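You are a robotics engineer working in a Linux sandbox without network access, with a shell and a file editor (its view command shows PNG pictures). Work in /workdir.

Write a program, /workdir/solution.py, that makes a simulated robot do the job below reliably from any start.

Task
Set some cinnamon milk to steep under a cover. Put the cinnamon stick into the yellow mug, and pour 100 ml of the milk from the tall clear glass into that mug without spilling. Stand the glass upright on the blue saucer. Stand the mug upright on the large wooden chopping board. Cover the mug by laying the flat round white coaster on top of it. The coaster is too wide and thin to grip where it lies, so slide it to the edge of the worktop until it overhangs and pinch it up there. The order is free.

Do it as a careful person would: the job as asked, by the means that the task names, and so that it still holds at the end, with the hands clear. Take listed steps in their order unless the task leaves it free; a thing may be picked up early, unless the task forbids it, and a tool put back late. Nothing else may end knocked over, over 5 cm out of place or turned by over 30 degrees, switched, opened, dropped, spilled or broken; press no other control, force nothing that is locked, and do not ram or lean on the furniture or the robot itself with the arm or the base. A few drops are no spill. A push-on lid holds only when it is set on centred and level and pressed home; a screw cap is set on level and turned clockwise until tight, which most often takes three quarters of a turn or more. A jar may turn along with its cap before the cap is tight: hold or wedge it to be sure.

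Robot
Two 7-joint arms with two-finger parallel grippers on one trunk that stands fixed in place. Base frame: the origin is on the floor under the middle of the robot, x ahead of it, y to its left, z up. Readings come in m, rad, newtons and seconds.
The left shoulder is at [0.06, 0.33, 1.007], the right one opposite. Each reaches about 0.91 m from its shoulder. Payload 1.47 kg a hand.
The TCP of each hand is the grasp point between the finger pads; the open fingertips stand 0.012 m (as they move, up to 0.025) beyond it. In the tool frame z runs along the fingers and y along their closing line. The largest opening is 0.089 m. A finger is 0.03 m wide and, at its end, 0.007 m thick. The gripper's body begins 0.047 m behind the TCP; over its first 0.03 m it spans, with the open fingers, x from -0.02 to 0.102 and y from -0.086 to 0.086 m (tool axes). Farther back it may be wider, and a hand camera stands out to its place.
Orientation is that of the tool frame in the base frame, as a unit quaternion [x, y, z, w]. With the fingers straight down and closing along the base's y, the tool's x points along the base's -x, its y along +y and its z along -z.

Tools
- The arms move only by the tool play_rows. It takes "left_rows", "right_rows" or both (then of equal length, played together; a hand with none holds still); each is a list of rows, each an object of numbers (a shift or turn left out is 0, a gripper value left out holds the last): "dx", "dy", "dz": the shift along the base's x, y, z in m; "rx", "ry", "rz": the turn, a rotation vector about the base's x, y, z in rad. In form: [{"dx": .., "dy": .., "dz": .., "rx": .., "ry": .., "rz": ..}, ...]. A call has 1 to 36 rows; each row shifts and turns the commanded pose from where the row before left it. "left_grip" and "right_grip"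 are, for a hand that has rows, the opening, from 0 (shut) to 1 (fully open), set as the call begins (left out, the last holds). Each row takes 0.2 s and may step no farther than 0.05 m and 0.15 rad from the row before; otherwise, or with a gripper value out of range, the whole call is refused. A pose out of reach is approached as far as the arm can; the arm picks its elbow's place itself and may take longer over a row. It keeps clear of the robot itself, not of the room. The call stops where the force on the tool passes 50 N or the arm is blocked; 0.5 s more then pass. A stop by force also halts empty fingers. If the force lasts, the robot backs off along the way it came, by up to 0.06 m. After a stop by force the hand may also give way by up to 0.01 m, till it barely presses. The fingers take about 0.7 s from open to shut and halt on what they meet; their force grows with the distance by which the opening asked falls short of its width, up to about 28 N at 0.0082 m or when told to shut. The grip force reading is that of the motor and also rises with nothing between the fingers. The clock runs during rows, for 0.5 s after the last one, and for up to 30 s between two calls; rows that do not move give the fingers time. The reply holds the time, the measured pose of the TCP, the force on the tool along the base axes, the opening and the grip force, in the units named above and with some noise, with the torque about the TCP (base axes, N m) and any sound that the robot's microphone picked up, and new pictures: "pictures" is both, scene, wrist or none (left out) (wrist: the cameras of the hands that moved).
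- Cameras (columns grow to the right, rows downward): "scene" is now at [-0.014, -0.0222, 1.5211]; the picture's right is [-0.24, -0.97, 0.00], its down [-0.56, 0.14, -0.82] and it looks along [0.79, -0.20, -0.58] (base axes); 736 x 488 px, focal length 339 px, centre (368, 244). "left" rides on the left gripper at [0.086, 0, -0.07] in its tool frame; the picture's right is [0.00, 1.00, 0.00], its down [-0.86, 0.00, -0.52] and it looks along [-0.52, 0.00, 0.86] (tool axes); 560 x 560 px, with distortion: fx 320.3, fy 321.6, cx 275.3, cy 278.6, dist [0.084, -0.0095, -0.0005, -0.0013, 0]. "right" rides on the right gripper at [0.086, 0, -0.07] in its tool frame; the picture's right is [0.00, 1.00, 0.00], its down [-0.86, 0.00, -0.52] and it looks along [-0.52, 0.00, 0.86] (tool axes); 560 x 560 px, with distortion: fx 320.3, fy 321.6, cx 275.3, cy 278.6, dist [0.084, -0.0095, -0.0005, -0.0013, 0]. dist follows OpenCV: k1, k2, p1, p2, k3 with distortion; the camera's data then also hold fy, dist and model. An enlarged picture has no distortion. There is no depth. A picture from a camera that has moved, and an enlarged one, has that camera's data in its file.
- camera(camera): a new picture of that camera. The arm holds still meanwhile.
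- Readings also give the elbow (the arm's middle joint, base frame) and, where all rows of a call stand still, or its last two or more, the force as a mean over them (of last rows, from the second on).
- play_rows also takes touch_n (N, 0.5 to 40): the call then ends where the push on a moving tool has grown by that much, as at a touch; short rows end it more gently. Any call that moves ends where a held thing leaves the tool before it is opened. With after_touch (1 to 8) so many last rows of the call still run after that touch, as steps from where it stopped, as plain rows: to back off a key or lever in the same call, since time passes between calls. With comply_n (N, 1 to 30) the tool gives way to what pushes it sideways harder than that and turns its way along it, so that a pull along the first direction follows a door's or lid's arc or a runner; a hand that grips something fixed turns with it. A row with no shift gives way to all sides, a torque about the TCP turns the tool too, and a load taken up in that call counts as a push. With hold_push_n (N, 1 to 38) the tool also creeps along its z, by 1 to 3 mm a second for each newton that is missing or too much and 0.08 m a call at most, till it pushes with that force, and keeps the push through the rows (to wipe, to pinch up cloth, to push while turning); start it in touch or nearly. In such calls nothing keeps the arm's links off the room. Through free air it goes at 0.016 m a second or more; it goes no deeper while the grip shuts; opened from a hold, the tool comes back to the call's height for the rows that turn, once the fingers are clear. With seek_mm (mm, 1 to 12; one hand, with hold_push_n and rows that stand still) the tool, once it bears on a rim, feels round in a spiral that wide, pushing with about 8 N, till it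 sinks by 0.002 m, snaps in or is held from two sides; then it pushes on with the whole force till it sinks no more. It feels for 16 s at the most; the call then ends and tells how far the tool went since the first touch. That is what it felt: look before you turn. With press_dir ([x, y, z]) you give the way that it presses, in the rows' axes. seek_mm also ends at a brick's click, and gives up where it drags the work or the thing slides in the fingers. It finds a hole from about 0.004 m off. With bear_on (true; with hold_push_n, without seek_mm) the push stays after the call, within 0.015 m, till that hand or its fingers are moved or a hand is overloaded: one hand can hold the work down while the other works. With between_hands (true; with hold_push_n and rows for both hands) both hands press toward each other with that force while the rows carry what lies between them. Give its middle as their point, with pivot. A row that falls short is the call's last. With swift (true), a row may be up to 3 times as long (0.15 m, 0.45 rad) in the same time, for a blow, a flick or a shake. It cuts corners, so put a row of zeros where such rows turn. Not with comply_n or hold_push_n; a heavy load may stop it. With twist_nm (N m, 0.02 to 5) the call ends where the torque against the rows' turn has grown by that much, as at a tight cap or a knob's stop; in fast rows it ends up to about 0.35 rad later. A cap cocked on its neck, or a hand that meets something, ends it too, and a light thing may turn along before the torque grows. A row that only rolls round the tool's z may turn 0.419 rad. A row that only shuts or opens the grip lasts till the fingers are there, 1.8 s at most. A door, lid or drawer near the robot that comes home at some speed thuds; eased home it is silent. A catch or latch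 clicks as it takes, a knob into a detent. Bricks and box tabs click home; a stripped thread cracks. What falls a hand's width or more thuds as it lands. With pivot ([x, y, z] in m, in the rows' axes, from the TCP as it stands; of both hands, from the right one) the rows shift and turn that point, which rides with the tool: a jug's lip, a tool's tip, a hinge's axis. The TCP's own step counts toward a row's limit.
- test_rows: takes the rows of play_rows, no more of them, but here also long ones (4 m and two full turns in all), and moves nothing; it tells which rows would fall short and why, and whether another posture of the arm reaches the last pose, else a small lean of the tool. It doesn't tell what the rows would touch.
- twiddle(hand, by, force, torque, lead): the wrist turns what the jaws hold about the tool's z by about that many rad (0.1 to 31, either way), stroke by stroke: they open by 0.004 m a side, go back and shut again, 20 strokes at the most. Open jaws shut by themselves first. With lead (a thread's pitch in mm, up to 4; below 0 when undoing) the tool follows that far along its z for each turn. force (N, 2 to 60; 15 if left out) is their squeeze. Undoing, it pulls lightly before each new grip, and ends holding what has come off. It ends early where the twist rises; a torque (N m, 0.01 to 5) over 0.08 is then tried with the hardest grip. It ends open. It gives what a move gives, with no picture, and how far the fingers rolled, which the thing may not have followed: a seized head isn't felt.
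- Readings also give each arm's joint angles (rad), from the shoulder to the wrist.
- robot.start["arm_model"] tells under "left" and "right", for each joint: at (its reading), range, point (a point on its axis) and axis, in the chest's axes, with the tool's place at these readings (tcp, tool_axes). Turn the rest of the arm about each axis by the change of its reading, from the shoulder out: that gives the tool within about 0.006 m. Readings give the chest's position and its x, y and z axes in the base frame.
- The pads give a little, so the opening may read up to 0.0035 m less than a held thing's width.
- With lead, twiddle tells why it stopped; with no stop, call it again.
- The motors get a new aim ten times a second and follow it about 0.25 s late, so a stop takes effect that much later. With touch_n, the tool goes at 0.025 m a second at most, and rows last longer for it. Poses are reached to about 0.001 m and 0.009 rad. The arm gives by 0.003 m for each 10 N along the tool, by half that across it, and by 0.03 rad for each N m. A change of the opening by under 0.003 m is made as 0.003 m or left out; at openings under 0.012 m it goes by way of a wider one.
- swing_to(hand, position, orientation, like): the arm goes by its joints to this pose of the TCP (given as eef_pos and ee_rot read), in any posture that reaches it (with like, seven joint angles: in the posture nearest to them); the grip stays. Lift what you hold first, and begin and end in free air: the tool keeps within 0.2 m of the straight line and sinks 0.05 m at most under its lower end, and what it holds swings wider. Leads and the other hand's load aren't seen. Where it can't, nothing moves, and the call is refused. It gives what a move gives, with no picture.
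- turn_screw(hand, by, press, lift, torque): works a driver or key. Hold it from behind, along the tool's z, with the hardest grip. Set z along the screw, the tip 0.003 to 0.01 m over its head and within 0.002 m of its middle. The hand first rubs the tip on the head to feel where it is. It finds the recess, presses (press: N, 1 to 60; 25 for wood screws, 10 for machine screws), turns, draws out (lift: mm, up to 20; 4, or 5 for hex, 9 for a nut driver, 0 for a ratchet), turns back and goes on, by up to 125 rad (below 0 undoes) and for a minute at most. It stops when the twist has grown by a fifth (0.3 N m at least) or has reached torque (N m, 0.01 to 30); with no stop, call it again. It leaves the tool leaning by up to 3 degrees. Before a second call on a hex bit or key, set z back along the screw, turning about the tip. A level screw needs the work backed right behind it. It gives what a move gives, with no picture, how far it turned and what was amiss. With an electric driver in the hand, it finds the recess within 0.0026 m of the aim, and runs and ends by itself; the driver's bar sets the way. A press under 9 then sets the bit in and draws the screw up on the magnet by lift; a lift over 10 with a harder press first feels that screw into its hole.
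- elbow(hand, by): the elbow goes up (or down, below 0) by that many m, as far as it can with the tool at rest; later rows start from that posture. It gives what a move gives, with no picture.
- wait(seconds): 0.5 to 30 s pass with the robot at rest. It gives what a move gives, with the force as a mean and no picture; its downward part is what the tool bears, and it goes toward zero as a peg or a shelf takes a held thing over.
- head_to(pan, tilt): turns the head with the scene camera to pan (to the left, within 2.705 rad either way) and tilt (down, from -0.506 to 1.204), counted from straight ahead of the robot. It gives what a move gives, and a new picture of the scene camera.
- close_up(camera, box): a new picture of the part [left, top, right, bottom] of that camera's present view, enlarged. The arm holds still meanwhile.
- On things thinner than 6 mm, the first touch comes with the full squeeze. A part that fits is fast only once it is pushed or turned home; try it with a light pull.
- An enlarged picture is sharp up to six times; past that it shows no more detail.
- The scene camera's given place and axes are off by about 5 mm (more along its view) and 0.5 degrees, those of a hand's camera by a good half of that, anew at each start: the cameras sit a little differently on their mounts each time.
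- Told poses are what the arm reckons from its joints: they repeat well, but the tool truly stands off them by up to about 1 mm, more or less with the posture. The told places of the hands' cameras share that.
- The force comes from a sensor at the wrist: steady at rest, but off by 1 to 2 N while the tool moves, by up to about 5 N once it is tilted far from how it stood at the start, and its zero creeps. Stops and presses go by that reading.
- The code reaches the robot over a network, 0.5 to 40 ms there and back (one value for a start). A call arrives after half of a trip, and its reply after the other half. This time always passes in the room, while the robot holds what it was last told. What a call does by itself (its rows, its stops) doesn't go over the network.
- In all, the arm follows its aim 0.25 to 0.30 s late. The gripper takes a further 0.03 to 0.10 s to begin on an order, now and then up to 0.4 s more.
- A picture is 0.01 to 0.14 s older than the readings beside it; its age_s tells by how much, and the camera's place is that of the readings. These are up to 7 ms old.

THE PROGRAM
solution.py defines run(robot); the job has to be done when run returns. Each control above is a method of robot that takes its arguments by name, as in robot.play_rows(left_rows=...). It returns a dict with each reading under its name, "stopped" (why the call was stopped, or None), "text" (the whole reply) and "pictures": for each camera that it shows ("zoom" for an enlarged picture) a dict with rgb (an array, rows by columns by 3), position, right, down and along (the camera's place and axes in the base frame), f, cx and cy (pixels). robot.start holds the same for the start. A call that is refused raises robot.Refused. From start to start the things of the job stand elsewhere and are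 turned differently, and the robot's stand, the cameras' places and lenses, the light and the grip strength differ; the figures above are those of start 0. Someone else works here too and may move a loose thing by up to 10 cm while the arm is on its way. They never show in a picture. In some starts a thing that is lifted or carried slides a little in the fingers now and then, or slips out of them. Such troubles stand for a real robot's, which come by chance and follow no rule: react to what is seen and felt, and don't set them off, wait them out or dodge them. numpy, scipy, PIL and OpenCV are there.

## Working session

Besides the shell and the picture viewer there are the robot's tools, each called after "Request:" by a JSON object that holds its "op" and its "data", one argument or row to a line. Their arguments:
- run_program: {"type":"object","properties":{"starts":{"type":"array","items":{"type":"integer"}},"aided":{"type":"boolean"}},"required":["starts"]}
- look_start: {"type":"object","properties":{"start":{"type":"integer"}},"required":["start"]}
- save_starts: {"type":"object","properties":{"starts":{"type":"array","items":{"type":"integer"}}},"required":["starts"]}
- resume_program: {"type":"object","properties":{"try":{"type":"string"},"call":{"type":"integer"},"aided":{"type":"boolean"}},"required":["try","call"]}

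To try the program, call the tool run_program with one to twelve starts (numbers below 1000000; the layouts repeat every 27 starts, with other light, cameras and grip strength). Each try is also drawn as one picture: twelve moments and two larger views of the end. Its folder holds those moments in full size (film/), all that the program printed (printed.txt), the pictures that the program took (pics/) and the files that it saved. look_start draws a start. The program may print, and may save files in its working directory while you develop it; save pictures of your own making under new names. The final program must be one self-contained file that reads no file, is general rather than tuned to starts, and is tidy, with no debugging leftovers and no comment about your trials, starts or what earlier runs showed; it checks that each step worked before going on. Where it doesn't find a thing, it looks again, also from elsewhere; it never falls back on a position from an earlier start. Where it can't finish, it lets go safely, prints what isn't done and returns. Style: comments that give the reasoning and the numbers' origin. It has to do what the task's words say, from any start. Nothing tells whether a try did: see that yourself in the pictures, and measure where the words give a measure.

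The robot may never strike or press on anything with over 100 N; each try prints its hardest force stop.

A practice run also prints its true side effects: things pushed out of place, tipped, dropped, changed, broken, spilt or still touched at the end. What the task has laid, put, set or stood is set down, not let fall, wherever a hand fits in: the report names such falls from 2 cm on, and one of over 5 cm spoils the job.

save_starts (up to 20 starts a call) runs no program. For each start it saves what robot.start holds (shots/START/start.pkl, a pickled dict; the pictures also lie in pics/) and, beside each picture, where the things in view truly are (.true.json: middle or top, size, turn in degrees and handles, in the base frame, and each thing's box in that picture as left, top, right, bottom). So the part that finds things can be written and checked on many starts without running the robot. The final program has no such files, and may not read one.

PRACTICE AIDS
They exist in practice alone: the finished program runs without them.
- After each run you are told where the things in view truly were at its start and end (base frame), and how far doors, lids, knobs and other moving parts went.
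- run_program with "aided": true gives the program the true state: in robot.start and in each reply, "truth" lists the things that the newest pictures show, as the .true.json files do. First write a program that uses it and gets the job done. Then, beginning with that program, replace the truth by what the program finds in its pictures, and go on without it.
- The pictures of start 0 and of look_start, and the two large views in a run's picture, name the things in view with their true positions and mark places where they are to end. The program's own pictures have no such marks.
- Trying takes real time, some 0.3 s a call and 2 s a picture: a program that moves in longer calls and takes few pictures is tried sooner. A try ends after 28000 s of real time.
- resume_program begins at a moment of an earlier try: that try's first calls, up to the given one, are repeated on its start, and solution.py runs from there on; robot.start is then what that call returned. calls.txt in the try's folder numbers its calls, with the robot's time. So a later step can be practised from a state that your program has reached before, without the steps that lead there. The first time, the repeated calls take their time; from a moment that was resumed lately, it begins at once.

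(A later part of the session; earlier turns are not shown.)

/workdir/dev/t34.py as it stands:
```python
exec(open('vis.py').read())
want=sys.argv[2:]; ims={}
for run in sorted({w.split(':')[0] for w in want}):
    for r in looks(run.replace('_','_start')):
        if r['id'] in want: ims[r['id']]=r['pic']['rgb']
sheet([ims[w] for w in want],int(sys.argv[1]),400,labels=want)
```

View /workdir/runs/031_start6/film.png

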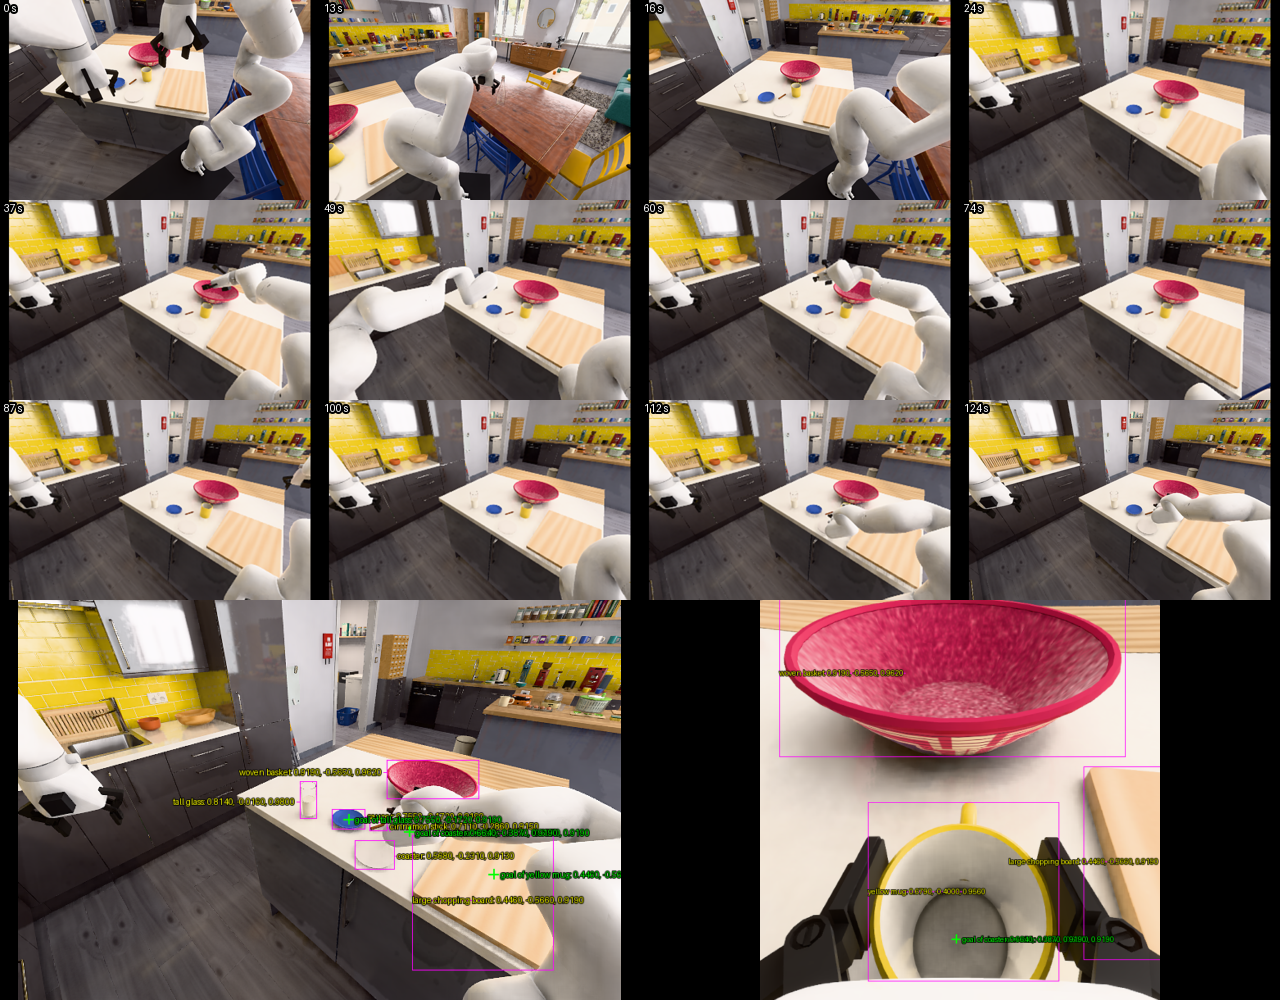

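```bash
cd /workdir/dev; cat vis.py; cat logger.py; cat ../src/e1_view.py; python t34.py 3 031_6:21 031_6:22 031_6:23
```

```text
import sys,pickle,glob,time,numpy as np
import os
files=['a_head.py','b_geometry.py','c_plan.py','d_moves.py']+sorted(f for f in os.listdir('/workdir/src') if f.startswith('e') and f.endswith('.py'))
for f in files: exec(compile(open('/workdir/src/'+f).read(),'/workdir/src/'+f,'exec'))
np.set_printoptions(precision=4,suppress=True,linewidth=170)
def trace(*a): pass
NAMES={'board':'large chopping board','mug':'yellow mug','glass':'tall glass','saucer':'saucer','coaster':'coaster','stick':'cinnamon stick'}
def true_things(truth):
    out={}
    for t in truth or []:
        for n,k in NAMES.items():
            if t['name']==k:
                y=np.radians(t['yaw'])
                if n=='board': c=at_height(t.get('top',t.get('centre')),TOP)
                else:
                    c=np.array(t['centre'],float); c[2]-=t['size'][2]/2
                    if n=='mug': c-=0.0175*heading(y)
                out[n]=Thing(c,y)
    return out
def looks(pattern,tags=None,name=None):
    for f in sorted(glob.glob('/workdir/runs/'+pattern+'/looks.pkl')):
        with open(f,'rb') as h:
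            i=0
            while True:
                try: r=pickle.load(h)
                except EOFError: break
                i+=1
                if (tags and r['tag'] not in tags) or (name and r.get('name')!=name): continue
                r['pic']['rgb']=cv2.imdecode(r['pic']['rgb'],1); r['run']=f.split('/')[-2]; r['id']=r['run'].replace('_start','_')+':%d'%i; r['T']=true_things(r['truth'])
                yield r
def sheet(ims,cols,H,out='/workdir/v/a.png',labels=None):
    o=[]
    for i,im in enumerate(ims):
        im=np.clip(im,0,255).astype(np.uint8)
        if im.ndim==2: im=np.dstack([im]*3)
        s=H/im.shape[0]; im=np.ascontiguousarray(cv2.resize(im,(int(im.shape[1]*s),H),interpolation=cv2.INTER_AREA if s<1 else cv2.INTER_CUBIC)[...,::-1])
        if labels: cv2.putText(im,str(labels[i]),(3,12),0,0.4,(0,0,0),3);cv2.putText(im,str(labels[i]),(3,12),0,0.4,(0,255,255),1)
        o.append(im)
    rows=[np.hstack(o[i:i+cols]) for i in range(0,len(o),cols)]; W=max(r.shape[1] for r in rows)
    cv2.imwrite(out,np.vstack([np.pad(r,((0,0),(0,W-r.shape[1]),(0,0))) for r in rows]))
L=pickle.load(open('/workdir/dev/layouts.pkl','rb'))
def true_scene(s):
    T=true_things(L[s%27].values()); b=T['board']; sc=Scene(b.yaw,b.foot@heading(b.yaw)-0.25); sc.middle=b.foot@sc.leftward+0.41; return sc,T


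# ---- development only: log every picture with the program's state, and the truth if aided
import pickle, traceback, time as _time
NAMES={'board':'large chopping board','mug':'yellow mug','glass':'tall glass','saucer':'saucer','coaster':'coaster','stick':'cinnamon stick'}
_call=Body.call; _job=[]
def _logged(s,control,**kw):
    r=_call(s,control,**kw)
    for cam,p in (r.get('pictures') or {}).items():
        pic=dict(p); pic['rgb']=cv2.imencode('.png',p['rgb'])[1]; j=_job[0] if _job else None
        st=[f.name for f in traceback.extract_stack()]
        rec=dict(tag=[n for n in st if n in('look_round','look_at','seat','gauge','survey','find_worktop')][-1],stack=st[st.index('run')+1:-2],cam=cam,pic=pic,truth=r.get('truth'),time=s.readings['time_s'],
                 poses={h:s.pose(h) for h in HANDS},widths={h:s.width(h) for h in HANDS},joints={h:s.joints(h) for h in HANDS})
        if j: rec.update(prior={n:tuple(t) for n,t in j.scene.things.items()},edge=(j.scene.facing,j.scene.edge),shifts=dict(j.eyes.shifts),doubts=dict(j.eyes.doubts),
                         name=j.held and j.held.name,grip=j.held and tuple(j.held.choice['grip']))
        with open('looks.pkl','ab') as f: pickle.dump(rec,f)
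        _logged.n+=1; trace('PIC',_logged.n,cam,'/'.join(rec['stack'][2:]),'t=%.1f'%rec['time'])
    return r
_logged.n=0; Body.call=_logged
def run(robot):
    j=Job(robot); _job.append(j); j.do()
    trace('END',j.body.readings['time_s'],'cpu',_time.process_time(),{n:np.round(t.foot,4).tolist() for n,t in j.scene.things.items()})
# ---------------------------------------------------------------------------------------------
# Pictures
# ---------------------------------------------------------------------------------------------

class View:
    """A picture with its camera's place and lens; the shift corrects the place, in camera axes."""

    def __init__(self, picture, shift=(0.0, 0.0, 0.0)):
        self.rgb = picture["rgb"].astype(np.float32)
        self.axes = np.array([picture["right"], picture["down"], picture["along"]], float)
        self.position = np.array(picture["position"], float) + shift @ self.axes
        self.focal = np.array([picture["f"], picture.get("fy", picture["f"])], float)
        self.centre = np.array([picture["cx"], picture["cy"]], float)
        self.distortion = picture.get("dist", (0.0,) * 5)
        self.clear = np.pad(np.ones(np.subtract(self.rgb.shape[:2], 6), np.float32), 3)
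        self.error = 0.006, 0.01        # of the camera's place and axes, as told for the head's

    def project(self, points):
        """Pixel places of points; those beside or behind the camera land outside the picture."""
        local = (points - self.position) @ self.axes.T
        x, y = np.moveaxis(np.clip(local[..., :2] / np.maximum(local[..., 2:], 1e-6), -1.7, 1.7), -1, 0)
        k1, k2, p1, p2, k3 = self.distortion
        r = x * x + y * y
        gain = 1 + r * (k1 + r * (k2 + r * k3))
        return self.centre + self.focal * np.stack([x * gain + 2 * p1 * x * y + p2 * (r + 2 * x * x),
                                                    y * gain + 2 * p2 * x * y + p1 * (r + 2 * y * y)], -1)

    def sample(self, image, pixels):
        """Values of an image at a one- or two-dimensional array of pixel places."""
        # The camera's data count from the picture's corner, OpenCV from the first pixel's middle.
        places = (pixels - 0.5).astype(np.float32).reshape(-1, pixels.shape[-2], 2)
        values = cv2.remap(image, places, None, cv2.INTER_LINEAR, borderMode=cv2.BORDER_REPLICATE)
        return values.reshape(pixels.shape[:-1] + image.shape[2:])

    def shows(self, pixels):
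        return self.sample(self.clear, pixels) > 0.5

    def silhouette(self, points):
        """The pixels that a convex body with these points would cover."""
        hull = cv2.convexHull(np.round(self.project(points)).astype(np.int32))
        return cv2.fillConvexPoly(np.zeros_like(self.clear), hull, 1.0)

    def hide(self, balls):
        """Leave out of account whatever is seen behind these spheres."""
        for ball in balls:
            way = ball[:3] - self.position
            if way @ self.axes[2] > ball[3]:
                across = np.linalg.svd(way[None])[2][[1, 2, 0]]
                self.clear *= 1 - self.silhouette(ball[:3] + circle(ball[3], 0.0, 12) @ across)


class Patch:
    """A level grid of points, onto which pictures are laid as if seen from straight above."""

    def __init__(self, middle, yaw, half_sizes, cell):
        self.middle, self.yaw, self.cell = at_height(middle, 0.0), yaw, cell
        along, across = (np.arange(-int(half / cell), int(half / cell) + 1) * cell for half in half_sizes)
        self.points = (self.middle + along[:, None, None] * heading(yaw)
                       + across[None, :, None] * heading(yaw + np.pi / 2))

    def seen_in(self, view, z):
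        """The picture on this grid at a height, and which cells the picture covers."""
        pixels = view.project(self.points + UP * z)
        # Where a cell spans several pixels, they are averaged first.
        span = self.cell * view.focal[0] / np.linalg.norm(self.middle + UP * z - view.position)
        return view.sample(blurred(view.rgb, max(0.5, 0.4 * span)), pixels), view.shows(pixels)


def blurred(image, sigma):
    return cv2.GaussianBlur(image, (0, 0), sigma)


def ramp(values, low, high):
    return np.clip((values - low) / (high - low), 0, 1)


# Colours are compared as logarithms of ratios, which the light's strength does not change.
# The 12 added to each keeps the grain of dark parts from counting as colour.

def lightness(rgb):
    return np.log(rgb.mean(-1) + 12)


def yellowness(rgb):
    """Up to 0.1 for the worktop, about 0.2 for the board, and 0.3 to 1.5 for the mug."""
    return np.maximum(np.log((np.minimum(rgb[..., 0], rgb[..., 1]) + 12) / (rgb[..., 2] + 12)), 0)


def warmth(rgb):
    """Up to 0.18 for the worktop, 0.15 more for the board, about 1 for the stick, -1 for the saucer."""
    return np.log((rgb[..., 0] + 12) / (rgb[..., 2] + 12))


def is_light(rgb):
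    """Half as bright as the worktop or more; the worktop is the brightest tenth of any picture."""
    grey = rgb.mean(-1)
    return grey > 0.5 * max(np.percentile(grey, 90), 150)


def is_brown(rgb):
    """Red over green over blue, unlike the mug (red equals green) and crimson (blue over green)."""
    return (np.log((rgb[..., 0] + 12) / (rgb[..., 1] + 12)) > 0.25) & (yellowness(rgb) > 0.2)


def edges(channel, covered, faintest):
    """Slopes down and across an image, scaled so that any edge well above the grain has length one."""
    slopes = np.stack(np.gradient(blurred(channel, 0.8)), -1) * covered[..., None]
    squares = (slopes ** 2).sum(-1)
    grain = max(faintest, 2 * np.sqrt(np.median(squares[covered]))) if covered.any() else faintest
    return (slopes / np.sqrt(squares + grain ** 2)[..., None]).astype(np.float32)
```

View /workdir/dev/v/a.png

```text
The path /workdir/dev/v/a.png does not exist. Please provide a valid path.
```

View /workdir/v/a.png

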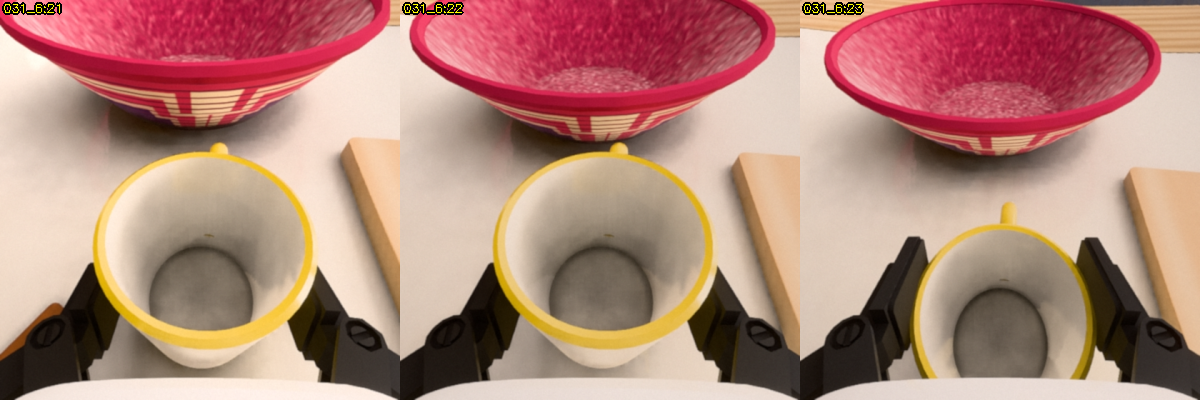

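```bash
cd /workdir; cat src/d_moves.py
```

```text
# ---------------------------------------------------------------------------------------------
# The scene, and the ways in which each stage of the job can be done
# ---------------------------------------------------------------------------------------------

# "foot" is the middle of a thing's underside; "yaw" points along the stick or to the handle.
Thing = namedtuple("Thing", "foot yaw")

# A held thing's foot and axes in the tool frame, and its outline as spheres in its own axes.
Grip = namedtuple("Grip", "foot frame outline")

# Where a hand's swings begin and end: they may sink 0.05, and the glass is 0.14 tall.
HIGH = TOP + 0.25

# Side grips, as (pitch of the fingers, height of the TCP, how far it stops short of the axis, cost).
# Each is as low as the palm, 0.047 behind the TCP, allows: the more of a vessel stands above the
# pads, the further it can slide before it is lost, and the flatter the fingers, the more does.
SIDE_GRIPS = {"mug": ((12 * DEG, 0.048, 0.007, 0.0), (20 * DEG, 0.055, 0.008, 1.0),
                      (30 * DEG, 0.060, 0.008, 1.6), (45 * DEG, 0.070, 0.005, 3.2),
                      (62 * DEG, 0.066, 0.005, 3.2)),
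              "glass": ((20 * DEG, 0.070, 0.005, 0.0), (26 * DEG, 0.075, 0.007, 0.3))}
WIDTHS = {"mug": 0.080, "glass": 0.059, "stick": STICK_WIDTH, "coaster": COASTER_HEIGHT}
STAND_OFF = 0.085       # from here the open fingertips are 0.03 clear of the mug
CARRY = 0.035           # vessels are carried low, just over the board and saucer, in case they slip

STICK_OPENING = 0.036   # leaves 0.012 to either side of the stick
STICK_END = 0.014       # the stick is held this far from its end, so that the rest can hang down
FINGER_HALF = 0.015     # half the width of a finger

OVERHANG_DEPTH = 0.024  # the coaster's middle stays this far on the worktop: 0.042 overhangs
PINCH_OPENING = 0.04
PINCH_RADIUS = MUG_RADIUS + 0.005   # the lower fingertip has to stay outside the mug's rim

MOST_TILT = 88 * DEG    # the glass is all but empty there


def fan(middle, reach, step):
    """Angles to both sides of a middle one, each with a small cost for its distance from it."""
    count = int(round(reach / step))
    return [(middle + k * step, 0.15 * (k * step) ** 2) for k in range(-count, count + 1)]


def outline(name, yaw=0.0):
    """A thing's outline as spheres about its foot; yaw turns the mug's handle."""
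    if name == "mug":
        handle = [heading(yaw) * (HANDLE_REACH - 0.012) + UP * z for z in (0.025, 0.047, 0.069)]
        return np.vstack([spheres(circle(MUG_RADIUS, 0, 10), 0), spheres(handle, 0.012),
                          spheres(UP * MUG_HEIGHT / 2, MUG_RADIUS),
                          spheres(circle(MUG_RADIUS, MUG_HEIGHT, 10), 0)])
    if name == "glass":
        return np.vstack([spheres(circle(GLASS_FOOT_RADIUS, 0, 8), 0),
                          spheres(np.outer((0.03, 0.055, 0.08, 0.108), UP), (0.028, 0.029, 0.030, 0.031)),
                          spheres(circle(GLASS_RADIUS, GLASS_HEIGHT, 8), 0)])
    if name == "coaster":
        return spheres(circle(COASTER_RADIUS, 0, 14), 0)
    return spheres([(x, 0, STICK_HEIGHT / 2) for x in (-0.035, 0, 0.035)], STICK_HEIGHT / 2)


def grip_on(foot, axes, shape, place, frame):
    """The grip of a tool at (place, frame) on a thing at (foot, axes)."""
    return Grip((foot - place) @ frame, frame.T @ axes, shape)


def slip(before, after):
    """How far a held thing has slid and turned between two grips."""
    return np.linalg.norm([after.foot - before.foot, turn_between(before.frame, after.frame)], axis=1)


def carrying(grip, foot, axes, width, touch=()):
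    """The leg that brings a held thing to a foot and axes."""
    frame = axes @ grip.frame.T
    load = spheres(grip.outline[:, :3] @ grip.frame.T + grip.foot, grip.outline[:, 3])
    return Leg(foot - frame @ grip.foot, frame, width, load, touch)


class Scene:
    """What is known of the worktop and the things on it."""

    def __init__(self, facing, edge):
        self.facing, self.edge = facing, edge       # the front edge: its inward bearing and distance
        self.inward, self.leftward = heading(facing), heading(facing + np.pi / 2)
        self.middle = 0.0           # where along that edge the worktop's middle is, to about 0.05
        self.things = {}
        self.missing = set()        # things that were searched for in vain; they stay as obstacles
        self.spiced = False         # whether the stick is in the mug
        self.filled = None          # the milk that the glass held at first
        self.milk = None            # and what it holds now

    def knows(self, *names):
        return all(name in self.things and name not in self.missing for name in names)

    def spice(self):
        self.spiced = True
        self.things.pop("stick", None)

    def poured(self):
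        """A pour is true to about 3 ml, so twice that counts as the dose; an empty glass gives no more."""
        return self.filled is not None and self.milk < max(self.filled - DOSE + 6, 10)

    def covered(self):
        return "coaster" in self.things and self.things["coaster"].foot[2] > TOP + MUG_HEIGHT / 2

    def depth(self, point):
        """How far a point lies behind the front edge."""
        return float(np.dot(point, self.inward)) - self.edge

    def spot(self, along, depth):
        """The point of the worktop at a place along its edge and a depth behind it."""
        return self.leftward * along + self.inward * (self.edge + depth) + UP * TOP

    def within_ends(self, points, margin):
        return np.abs(points @ self.leftward - self.middle) < TOP_WIDTH / 2 - margin

    def on_board(self, points, margin):
        """Whether points lie over the board, at least a margin from its edges."""
        if "board" not in self.things:
            return np.zeros(points.shape[:-1], bool)
        foot, yaw = self.things["board"]
        offsets = np.abs((points - foot) @ turn(UP * yaw))[..., :2]
        return np.all(offsets < np.array(BOARD_SIZE) / 2 - margin, axis=-1)

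    def ground(self, name, points):
        """The heights at which a thing rests if its middle is over these points."""
        heights = TOP + BOARD_HEIGHT * (self.on_board(points, 0.0) & (name != "board"))
        for upper, lower, reach, rise in (("coaster", "mug", MUG_RADIUS, MUG_HEIGHT),
                                          ("glass", "saucer", 0.03, SAUCER_WELL)):
            if name == upper and lower in self.things:
                foot = self.things[lower].foot
                heights = np.where(flat(points - foot) < reach, foot[2] + rise, heights)
        return heights

    def free_spots(self, name, around):
        """Level, free places for a vessel near a point, as (foot, cost)."""
        others = [prism for other, prism in self.obstacles().items()
                  if other in self.things and other not in (name, "board")]
        spots = []
        for offset in np.vstack([np.zeros(3), circle(0.04, 0, 6), circle(0.09, 0, 8), circle(0.16, 0, 8)]):
            point = at_height(around + offset, TOP)
            if self.depth(point) > 0.06 and gaps(others, point[None, None], 0.0).min() > MUG_RADIUS + 0.01:
                if self.on_board(point, MUG_RADIUS):
                    spots.append((point + UP * BOARD_HEIGHT, 10 * flat(offset)))
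                elif self.within_ends(point, 0.12) and not self.on_board(point, -MUG_RADIUS - 0.01):
                    spots.append((point, 10 * flat(offset)))
        return spots[:8]

    def slab(self, near, far, high):
        middle = self.inward * (self.edge + (near + far) / 2)
        return Prism(middle[0], middle[1], self.facing, (far - near) / 2, 2.0, 0.0, 0.0, high)

    def obstacles(self):
        # Whatever stands behind the job's things is kept clear of as one block, and so is the
        # far side of the aisle, which is 0.97 wide.
        behind = max([0.3] + [self.depth(thing.foot) for name, thing in self.things.items()
                              if name != "board"]) + 0.09
        found = {"worktop": self.slab(0.0, 2.0, TOP), "behind": self.slab(behind, 2.0, TOP + 0.12),
                 "aisle": self.slab(-2.0, -0.9, 2.5)}
        for name, (foot, yaw) in self.things.items():
            x, y, z = foot
            if name == "board":
                found[name] = Prism(x, y, yaw, BOARD_SIZE[0] / 2, BOARD_SIZE[1] / 2, 0, z, z + BOARD_HEIGHT)
            elif name == "stick":
                found[name] = Prism(x, y, yaw, STICK_LENGTH / 2, STICK_WIDTH / 2, 0, z, z + STICK_HEIGHT)
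            else:
                radius, height = {"mug": (MUG_RADIUS, MUG_HEIGHT), "glass": (GLASS_RADIUS, GLASS_HEIGHT),
                                  "saucer": (SAUCER_RADIUS, SAUCER_HEIGHT),
                                  "coaster": (COASTER_RADIUS, COASTER_HEIGHT)}[name]
                found[name] = post(foot, radius, z, z + height)
            if name == "mug":
                x, y, _ = foot + heading(yaw) * (HANDLE_REACH - 0.02)
                found["handle"] = Prism(x, y, yaw, 0.013, 0.0, 0.007, z + HANDLE_LOW, z + HANDLE_HIGH)
        return found


class Moves:
    """Stages for the planner. Each lists its options, given the hand and the choices so far."""

    def __init__(self, scene, arms):
        self.scene, self.arms = scene, arms

    def outward(self, hand, point):
        """The bearing from a shoulder to a point, along which the arm reaches best."""
        return bearing(point - self.arms[hand].shoulder)

    def overhead(self, hand, place, frame, width, **extras):
        """The leg to high over a place, drawn in to where the wrist is at most 0.58 from the shoulder."""
        wrist = at_height(place, HIGH) - 0.25 * frame[:, 2] - self.arms[hand].shoulder
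        excess = max(0.0, flat(wrist) - np.sqrt(0.58 ** 2 - wrist[2] ** 2))
        return Leg(at_height(place, HIGH) - heading(bearing(wrist)) * min(excess, 0.2), frame, width, **extras)

    def afresh(self, failed, stage, hand, choice):
        """A stage's options; those within 20 degrees of an orientation that has failed are less liked."""
        def repeats(frame):
            return sum(np.linalg.norm(turn_between(other, frame)) < 20 * DEG for other in failed)

        return [option._replace(cost=option.cost + 0.4 * repeats(option.legs[-1].frame))
                for option in stage(hand, choice)]

    def look_out(self, point, hand, choice):
        """High over the worktop, where the camera looks steeply at a point or as near to it as can be."""
        options = []
        for aside in (0.0, 0.12, -0.12, 0.3, -0.3, 0.5, -0.5):
            aim = at_height(point, HIGH + 0.02) + self.scene.leftward * aside
            for azimuth, cost in fan(self.outward(hand, aim), 30 * DEG, 30 * DEG):
                leg = Leg(aim - heading(azimuth) * 0.17, tool_frame(azimuth, 35 * DEG), OPEN)
                options.append(Option([leg], cost + 10 * abs(aside), {}))
        return options

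    def routes(self, start, end):
        """Ways for a held thing's foot, as (three waypoints, cost): low, round either side, or over."""
        low, middle = max(TOP + CARRY, end[2] + 0.017), (start + end) / 2
        if flat(end - start) < 0.025:
            return [([at_height(point, max(start[2], end[2] + 0.017)) for point in (start, middle, end)], 0.0)]
        # The way round the front stays over the worktop, so that what slips does not go to the floor.
        front = middle - self.scene.inward * np.clip(self.scene.depth(middle) - 0.05, 0.0, 0.13)
        return [([at_height(point, z) for point in (start, via, end)], cost) for via, z, cost in (
            (middle, low, 0.0), (front, low, 0.25), (middle + 0.09 * self.scene.inward, low, 0.3),
            (middle, TOP + GLASS_HEIGHT + 0.03, 1.2))]

    def carry(self, name, choice, waypoints, azimuth):
        """Legs that take the held thing, upright, through waypoints and round to an azimuth."""
        gone = (("all", name),) + ((("all", "handle"),) if name == "mug" else ())
        swept = (azimuth - choice["azimuth"] + np.pi) % (2 * np.pi) - np.pi
        return [carrying(choice["grip"], point, turn(UP * (choice["azimuth"] + share * swept)),
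                         choice["width"], gone + ((("load", "worktop"), ("load", "board"), ("load", "saucer"))
                                                  if share == 0 else ()))
                for point, share in zip(waypoints, (0, 0.5, 1))]

    # ----- the mug and the glass -----

    def side_pose(self, name, choice):
        """The tool's pose when it grips a vessel."""
        place = (self.scene.things[name].foot + UP * choice["height"]
                 - heading(choice["azimuth"]) * choice["short"])
        return place, tool_frame(choice["azimuth"], choice["pitch"])

    def reach_vessel(self, name, hand, choice):
        """From high up to a place before the vessel from which the hand's camera sees all of it."""
        options = []
        for azimuth, cost in fan(self.outward(hand, self.scene.things[name].foot), 75 * DEG, 15 * DEG):
            for pitch, height, short, grip_cost in SIDE_GRIPS[name]:
                settled = {"azimuth": azimuth, "pitch": pitch, "height": height, "short": short}
                place, frame = self.side_pose(name, settled)
                near = place - heading(azimuth) * STAND_OFF + UP * 0.04
                options.append(Option([self.overhead(hand, near, frame, OPEN), Leg(near, frame, OPEN)],
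                                      cost + grip_cost, settled))
        return options

    def take_vessel(self, name, hand, choice):
        """Level with the grip, then straight in, so that the pads slide along the round wall."""
        foot, yaw = self.scene.things[name]
        azimuth = choice["azimuth"]
        place, frame = self.side_pose(name, choice)
        grip = grip_on(foot, turn(UP * azimuth), outline(name, yaw - azimuth), place, frame)
        legs = [Leg(place - heading(azimuth) * STAND_OFF, frame, OPEN),
                Leg(place, frame, OPEN, touch=(("all", name),))]
        return [Option(legs, 0.0, {"grip": grip, "foot": foot, "width": WIDTHS[name],
                                   "handle": yaw - azimuth})]

    def put_vessel(self, name, spots, hand, choice):
        """Carry a vessel to one of the spots, given as (foot, cost), and stand it there."""
        options = []
        for spot, spot_cost in spots:
            for azimuth, cost in fan(self.outward(hand, spot), 60 * DEG, 20 * DEG) + [(choice["azimuth"], 0.0)]:
                for waypoints, route_cost in self.routes(choice["foot"], spot):
                    legs = self.carry(name, choice, waypoints, azimuth)
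                    legs.append(carrying(choice["grip"], spot, turn(UP * azimuth), choice["width"],
                                         legs[0].touch))
                    options.append(Option(legs, spot_cost + cost + route_cost,
                                          {"azimuth": azimuth, "foot": spot, "leg": legs[-1]}))
        return options

    def leave_vessel(self, name, hand, choice):
        """Straight back with open fingers, then up."""
        leg = choice["leg"]
        back = leg.place - heading(choice["azimuth"]) * STAND_OFF
        gone = (("all", name), ("all", "handle")) if name == "mug" else (("all", name),)
        return [Option([Leg(back, leg.frame, OPEN, touch=gone),
                        self.overhead(hand, back, leg.frame, OPEN, touch=gone)], 0.0, {})]

    def board_spots(self):
        """Places on the board, with the mug's wall at least 0.065 from its edges."""
        foot, yaw = self.scene.things["board"]
        spots = [foot + UP * BOARD_HEIGHT + heading(yaw) * along + heading(yaw + np.pi / 2) * across
                 for along in (-0.10, -0.06, 0.06, 0.10) for across in (-0.05, 0.0, 0.05)]
        # Everything else is brought to the mug, so it should be near the arm that reaches the
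        # glass; with its fingers steeply down, as for the stick, an arm works well out to 0.65.
        glass = self.scene.things.get("glass", self.scene.things["mug"]).foot
        shoulder = min((arm.shoulder for arm in self.arms.values()),
                       key=lambda point: flat(point - glass) + 2 * flat(point - foot))
        costs = [8 * max(0.0, flat(spot - shoulder) - 0.65) + 2 * flat(spot - foot) for spot in spots]
        return sorted(zip(spots, costs), key=lambda pair: pair[1])[:3]

    def saucer_spots(self):
        return [(self.scene.things["saucer"].foot + UP * SAUCER_WELL, 0.0)]

    # ----- pouring -----

    def tipped(self, choice, tilt):
        """The leg that holds the glass at a tilt, with its lip over the mug and its wall off the rim."""
        mug = self.scene.things["mug"].foot
        toward = heading(choice["azimuth"] + choice["slant"])
        slope = tilt + np.arctan2(GLASS_RADIUS - GLASS_FOOT_RADIUS, GLASS_HEIGHT)
        # The wall keeps 0.012 from the rim, more while the glass is still upright. The lip ends
        # 0.008 short of the mug's axis, since the stream leaves it with some speed.
        gap, lip = np.interp(tilt, (0, 30 * DEG), (0.025, 0.012)), -0.008
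        rise = min(0.075, (gap + (lip + MUG_RADIUS) * np.cos(slope)) / np.sin(slope))
        if slope < np.pi / 4:
            lip = min(lip, (rise * np.sin(slope) - gap) / np.cos(slope) - MUG_RADIUS)
        axes = turn(np.cross(UP, toward) * tilt) @ turn(UP * choice["azimuth"])
        foot = (mug + toward * lip + UP * (MUG_HEIGHT + rise)
                - axes @ (heading(choice["slant"]) * GLASS_RADIUS + UP * GLASS_HEIGHT))
        return carrying(choice["grip"], foot, axes, choice["width"], (("all", "glass"), ("load", "mug")))

    def bring_glass(self, hand, choice):
        """Carry the glass to the mug's side.

        It will be tipped slantwise: straight sideways the palm would bear on the mug's rim, and
        straight ahead the wrist would have to climb high over it.
        """
        options = []
        for azimuth, cost in fan(self.outward(hand, self.scene.things["mug"].foot), 60 * DEG, 20 * DEG):
            for slant, slant_cost in ((45, 0.0), (-45, 0.0), (28, 0.2), (-28, 0.2), (58, 0.2), (-58, 0.2)):
                settled = {**choice, "azimuth": azimuth, "slant": slant * DEG}
                stance = self.tipped(settled, 0.0)
                settled["foot"] = foot = stance.place + stance.frame @ choice["grip"].foot
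                for waypoints, route_cost in self.routes(choice["foot"], foot - UP * 0.017):
                    legs = self.carry("glass", choice, waypoints, azimuth)
                    legs.append(stance._replace(touch=legs[-1].touch))
                    options.append(Option(legs, cost + slant_cost + route_cost, settled))
        return options

    def tip_glass(self, hand, choice):
        """All the way over and back."""
        tilts = (15 * DEG, 30 * DEG, 50 * DEG, 70 * DEG, MOST_TILT, 60 * DEG, 30 * DEG, 0.0)
        return [Option([self.tipped(choice, tilt) for tilt in tilts], 0.0, {})]

    # ----- the stick -----

    def stick_pose(self, choice):
        """The tool's pose with the lowest corner of its pads on the worktop beside the stick."""
        corner = self.scene.things["stick"].foot - heading(choice["azimuth"]) * (STICK_LENGTH / 2 - STICK_END)
        place = corner + tool_frame(choice["azimuth"], choice["pitch"]) @ (FINGER_HALF, 0, -fingertip(STICK_WIDTH))
        return place, tool_frame(choice["azimuth"], choice["pitch"], choice["roll"])

    def reach_stick(self, hand, choice):
        """The fingers slope along the stick, over one of its ends."""
        options = []
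        for end in (0.0, np.pi):
            for pitch, cost in ((42, 0.0), (52, 0.1), (62, 0.3), (75, 0.6), (87, 0.8)):
                for roll in (0.0, np.pi):
                    settled = {"azimuth": self.scene.things["stick"].yaw + end, "pitch": pitch * DEG, "roll": roll}
                    place, frame = self.stick_pose(settled)
                    near = place + UP * 0.06 - heading(settled["azimuth"]) * 0.02
                    options.append(Option([self.overhead(hand, near, frame, STICK_OPENING),
                                           Leg(near, frame, STICK_OPENING)], cost + 0.05 * roll, settled))
        return options

    def take_stick(self, hand, choice):
        foot, yaw = self.scene.things["stick"]
        azimuth = yaw if np.cos(yaw - choice["azimuth"]) > 0 else yaw + np.pi
        place, frame = self.stick_pose({**choice, "azimuth": azimuth})
        grip = grip_on(foot, turn(UP * azimuth), outline("stick"), place, frame)
        touch = (("all", "stick"), ("fingers", "worktop"), ("fingers", "board"), ("load", "worktop"),
                 ("load", "board"))
        lifted = foot + UP * 0.04
        legs = [Leg(place + UP * 0.025, frame, STICK_OPENING), Leg(place, frame, STICK_OPENING, touch=touch),
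                carrying(grip, lifted, turn(UP * azimuth), STICK_WIDTH, touch)]
        raised = self.overhead(hand, place, frame, STICK_WIDTH, load=legs[-1].load, touch=touch)
        return [Option(legs + [raised], 0.0, {"grip": grip, "azimuth": azimuth})]

    def stick_in_mug(self, choice):
        """Legs to over the mug and into it, with the hand rolled over so that the stick hangs down."""
        grip, pitch = choice["grip"], choice["drop pitch"]
        frame = tool_frame(choice["drop azimuth"], pitch, choice["roll"] + np.pi)
        axes = frame @ grip.frame
        held = grip.foot + grip.frame @ (STICK_END - STICK_LENGTH / 2, 0, 0)
        # The held end goes 0.02 past the mug's axis and the free end to 0.005 over its floor,
        # unless the fingers' lower edge would then come within 0.007 of the near rim.
        past, rim = 0.02, np.sqrt(MUG_INNER ** 2 - 0.021 ** 2)
        clear = MUG_HEIGHT + (2 * FINGER_HALF + 0.007 - (past + rim) * np.sin(pitch)) / np.cos(pitch)
        height = max(MUG_FLOOR + 0.005 - axes[2, 0] * (STICK_LENGTH - STICK_END), clear)
        point = self.scene.things["mug"].foot + heading(choice["drop azimuth"]) * past + UP * height
        foot = point + frame @ (grip.foot - held)
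        gone = (("all", "stick"),)
        return [carrying(grip, foot + UP * 0.11, axes, STICK_WIDTH, gone),
                carrying(grip, foot, axes, STICK_WIDTH, gone + (("fingers", "mug"), ("load", "mug"),
                                                                ("load", "board")))]

    def bring_stick(self, hand, choice):
        options = []
        for azimuth, cost in fan(self.outward(hand, self.scene.things["mug"].foot), 150 * DEG, 30 * DEG):
            for pitch, pitch_cost in ((72, 0.0), (62, 0.1), (52, 0.3), (40, 0.5), (30, 0.7)):
                # The stick has to hang within 28 degrees of upright to fit the mug's bore.
                if 88 * DEG < pitch * DEG + choice["pitch"] < 118 * DEG:
                    settled = {**choice, "drop azimuth": azimuth, "drop pitch": pitch * DEG}
                    over = self.stick_in_mug(settled)[0]
                    turned = self.overhead(hand, over.place, over.frame, STICK_WIDTH, load=over.load, touch=over.touch)
                    options.append(Option([turned, over], 0.2 * cost + pitch_cost, settled))
        return options

    def put_stick(self, hand, choice):
        over, inside = self.stick_in_mug(choice)
        out = Leg(inside.place + UP * 0.07, inside.frame, 0.02, touch=inside.touch)
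        return [Option([over, inside, out, self.overhead(hand, out.place, out.frame, 0.02)], 0.0, {})]

    # ----- the coaster -----

    def reach_coaster(self, hand, choice):
        """Shut fingers over the coaster's middle."""
        foot, options = self.scene.things["coaster"].foot, []
        for azimuth, cost in fan(self.outward(hand, foot), 80 * DEG, 40 * DEG):
            for pitch, pitch_cost in ((90, 0.0), (70, 0.3), (50, 0.6)):
                frame = tool_frame(azimuth, pitch * DEG)
                near = foot + UP * 0.15 - heading(azimuth) * 0.09 * np.cos(pitch * DEG)
                options.append(Option([self.overhead(hand, near, frame, 0.0), Leg(near, frame, 0.0)],
                                      cost + pitch_cost, {"frame": frame}))
        return options

    def slide_coaster(self, ends, hand, choice):
        """Press on its middle and draw it to one of the ends, given as (place along the edge, cost)."""
        foot, frame, options = self.scene.things["coaster"].foot, choice["frame"], []
        lowest = frame @ (-FINGER_HALF if frame[2, 0] > 0.05 else 0.0, 0, fingertip(0.0))
        place = foot + UP * COASTER_HEIGHT - lowest
        # It may brush past the board, whose place is only known to 0.015, so it is drawn smaller.
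        grip = grip_on(foot, np.eye(3), spheres(circle(COASTER_RADIUS - 0.015, 0, 14), 0), place, frame)
        touch = (("all", "coaster"), ("fingers", "worktop"), ("load", "worktop"))
        if foot[2] > TOP:
            touch += (("fingers", "board"), ("load", "board"))
        for along, cost in ends:
            end = self.scene.spot(along, OVERHANG_DEPTH)
            drawn = carrying(grip, end, np.eye(3), 0.0, touch)
            options.append(Option([Leg(place + UP * 0.015, frame, 0.0), Leg(place, frame, 0.0, touch=touch), drawn,
                                   Leg(drawn.place + UP * 0.03, frame, 0.0, touch=touch),
                                   self.overhead(hand, drawn.place, frame, 0.0)], cost, {"foot": end}))
        return options

    def pinch_pose(self, choice):
        frame = tool_frame(choice["azimuth"], 0.0, choice["roll"])
        place = (self.scene.things["coaster"].foot + UP * COASTER_HEIGHT / 2
                 - frame[:, 2] * (PINCH_RADIUS + fingertip(COASTER_HEIGHT)))
        return place, frame

    def reach_overhang(self, hand, choice):
        """Level fingers, one over the other, before the overhang and high enough to look at it."""
        options = []
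        # A coaster that lies askew on the mug is pinched again, from wherever it stands out.
        for azimuth, cost in (fan(self.outward(hand, self.scene.things["mug"].foot), 90 * DEG, 15 * DEG)
                              if self.scene.covered() else fan(self.scene.facing, 30 * DEG, 10 * DEG)):
            for roll in (-np.pi / 2, np.pi / 2):
                settled = {"azimuth": azimuth, "roll": roll}
                place, frame = self.pinch_pose(settled)
                near = place - frame[:, 2] * 0.04 + UP * 0.10
                options.append(Option([self.overhead(hand, near, frame, PINCH_OPENING),
                                       Leg(near, frame, PINCH_OPENING)], cost, settled))
        return options

    def pinch_coaster(self, hand, choice):
        foot = self.scene.things["coaster"].foot
        place, frame = self.pinch_pose(choice)
        axes = turn(UP * choice["azimuth"])
        grip = grip_on(foot, axes, outline("coaster"), place, frame)
        touch = (("all", "coaster"), ("load", "worktop"), ("load", "mug"))
        # The hand goes up and a little back, to take the lower knuckle round the edge.
        lifted = foot - frame[:, 2] * 0.01 + UP * 0.09
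        legs = [Leg(place - frame[:, 2] * 0.04, frame, PINCH_OPENING),
                Leg(place, frame, PINCH_OPENING, touch=touch), carrying(grip, lifted, axes, COASTER_HEIGHT, touch)]
        return [Option(legs, 0.0, {"grip": grip, "foot": lifted})]

    def bring_coaster(self, hand, choice):
        """To just before the mug, and high enough for the camera to see its rim."""
        mug, options = self.scene.things["mug"], []
        rim = mug.foot + UP * MUG_HEIGHT
        for azimuth, cost in fan(self.outward(hand, rim), 75 * DEG, 15 * DEG):
            # The lower finger opens to below the top of the handle, so it has to pass beside it.
            if np.cos(mug.yaw - azimuth) < -np.cos(30 * DEG):
                continue
            for rise, rise_cost in ((0.075, 0.0), (0.04, 0.3), (0.11, 0.3)):
                before = rim - heading(azimuth) * 0.05 + UP * rise
                start = at_height(choice["foot"], before[2])
                legs = self.carry("coaster", {**choice, "width": COASTER_HEIGHT},
                                  (start, (start + before) / 2, before), azimuth)
                options.append(Option(legs, cost + rise_cost, {"azimuth": azimuth}))
        return options

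    def lay_coaster(self, hand, choice):
        """Down onto the rim, then straight back from under it, and up."""
        rim, axes = self.scene.things["mug"].foot + UP * MUG_HEIGHT, turn(UP * choice["azimuth"])
        touch = (("all", "coaster"), ("load", "mug"), ("fingers", "mug"), ("fingers", "handle"))
        over, laid = (carrying(choice["grip"], rim + UP * rise, axes, COASTER_HEIGHT, touch)
                      for rise in (0.025, 0.0))
        back = laid.place - laid.frame[:, 2] * 0.06
        return [Option([over, laid, Leg(back, laid.frame, 0.025, touch=touch),
                        self.overhead(hand, back, laid.frame, 0.025, touch=touch)], 0.0, {})]


def parked(arm, hand, scene):
    """A folded posture, 66 degrees to the side: out of the head's view, yet clear of the aisle."""
    side = 1 if hand == "left" else -1
    return np.array([arm.sense * (scene.facing + side * 66 * DEG), -0.3, 0.0, 1.8, 0.0, 1.45, 0.0])


def robot_obstacles(arms, hand, other_joints):
    """The robot's own stand, head and arm bases, and the other arm where it rests."""
    found = {"stand": Prism(0.0, 0.0, 0.0, 0.22, 0.45, 0.0, 0.0, 0.76),
             "neck": post((-0.05, 0.0), 0.06, 0.7, 1.6), "head": post((-0.02, 0.0), 0.11, 1.38, 1.65)}
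    for name, arm in arms.items():
        found[name + " base"] = post(arm.shoulder, 0.075 if name == hand else 0.11, 0.7, 1.08)
        if name != hand:
            place, _, points, _ = arm.forward(other_joints[None])
            for label, point in (("elbow", points[0, 3]), ("wrist", points[0, 5]), ("hand", place[0])):
                found["other " + label] = post(point, 0.12, point[2] - 0.12, point[2] + 0.12)
    return found
```

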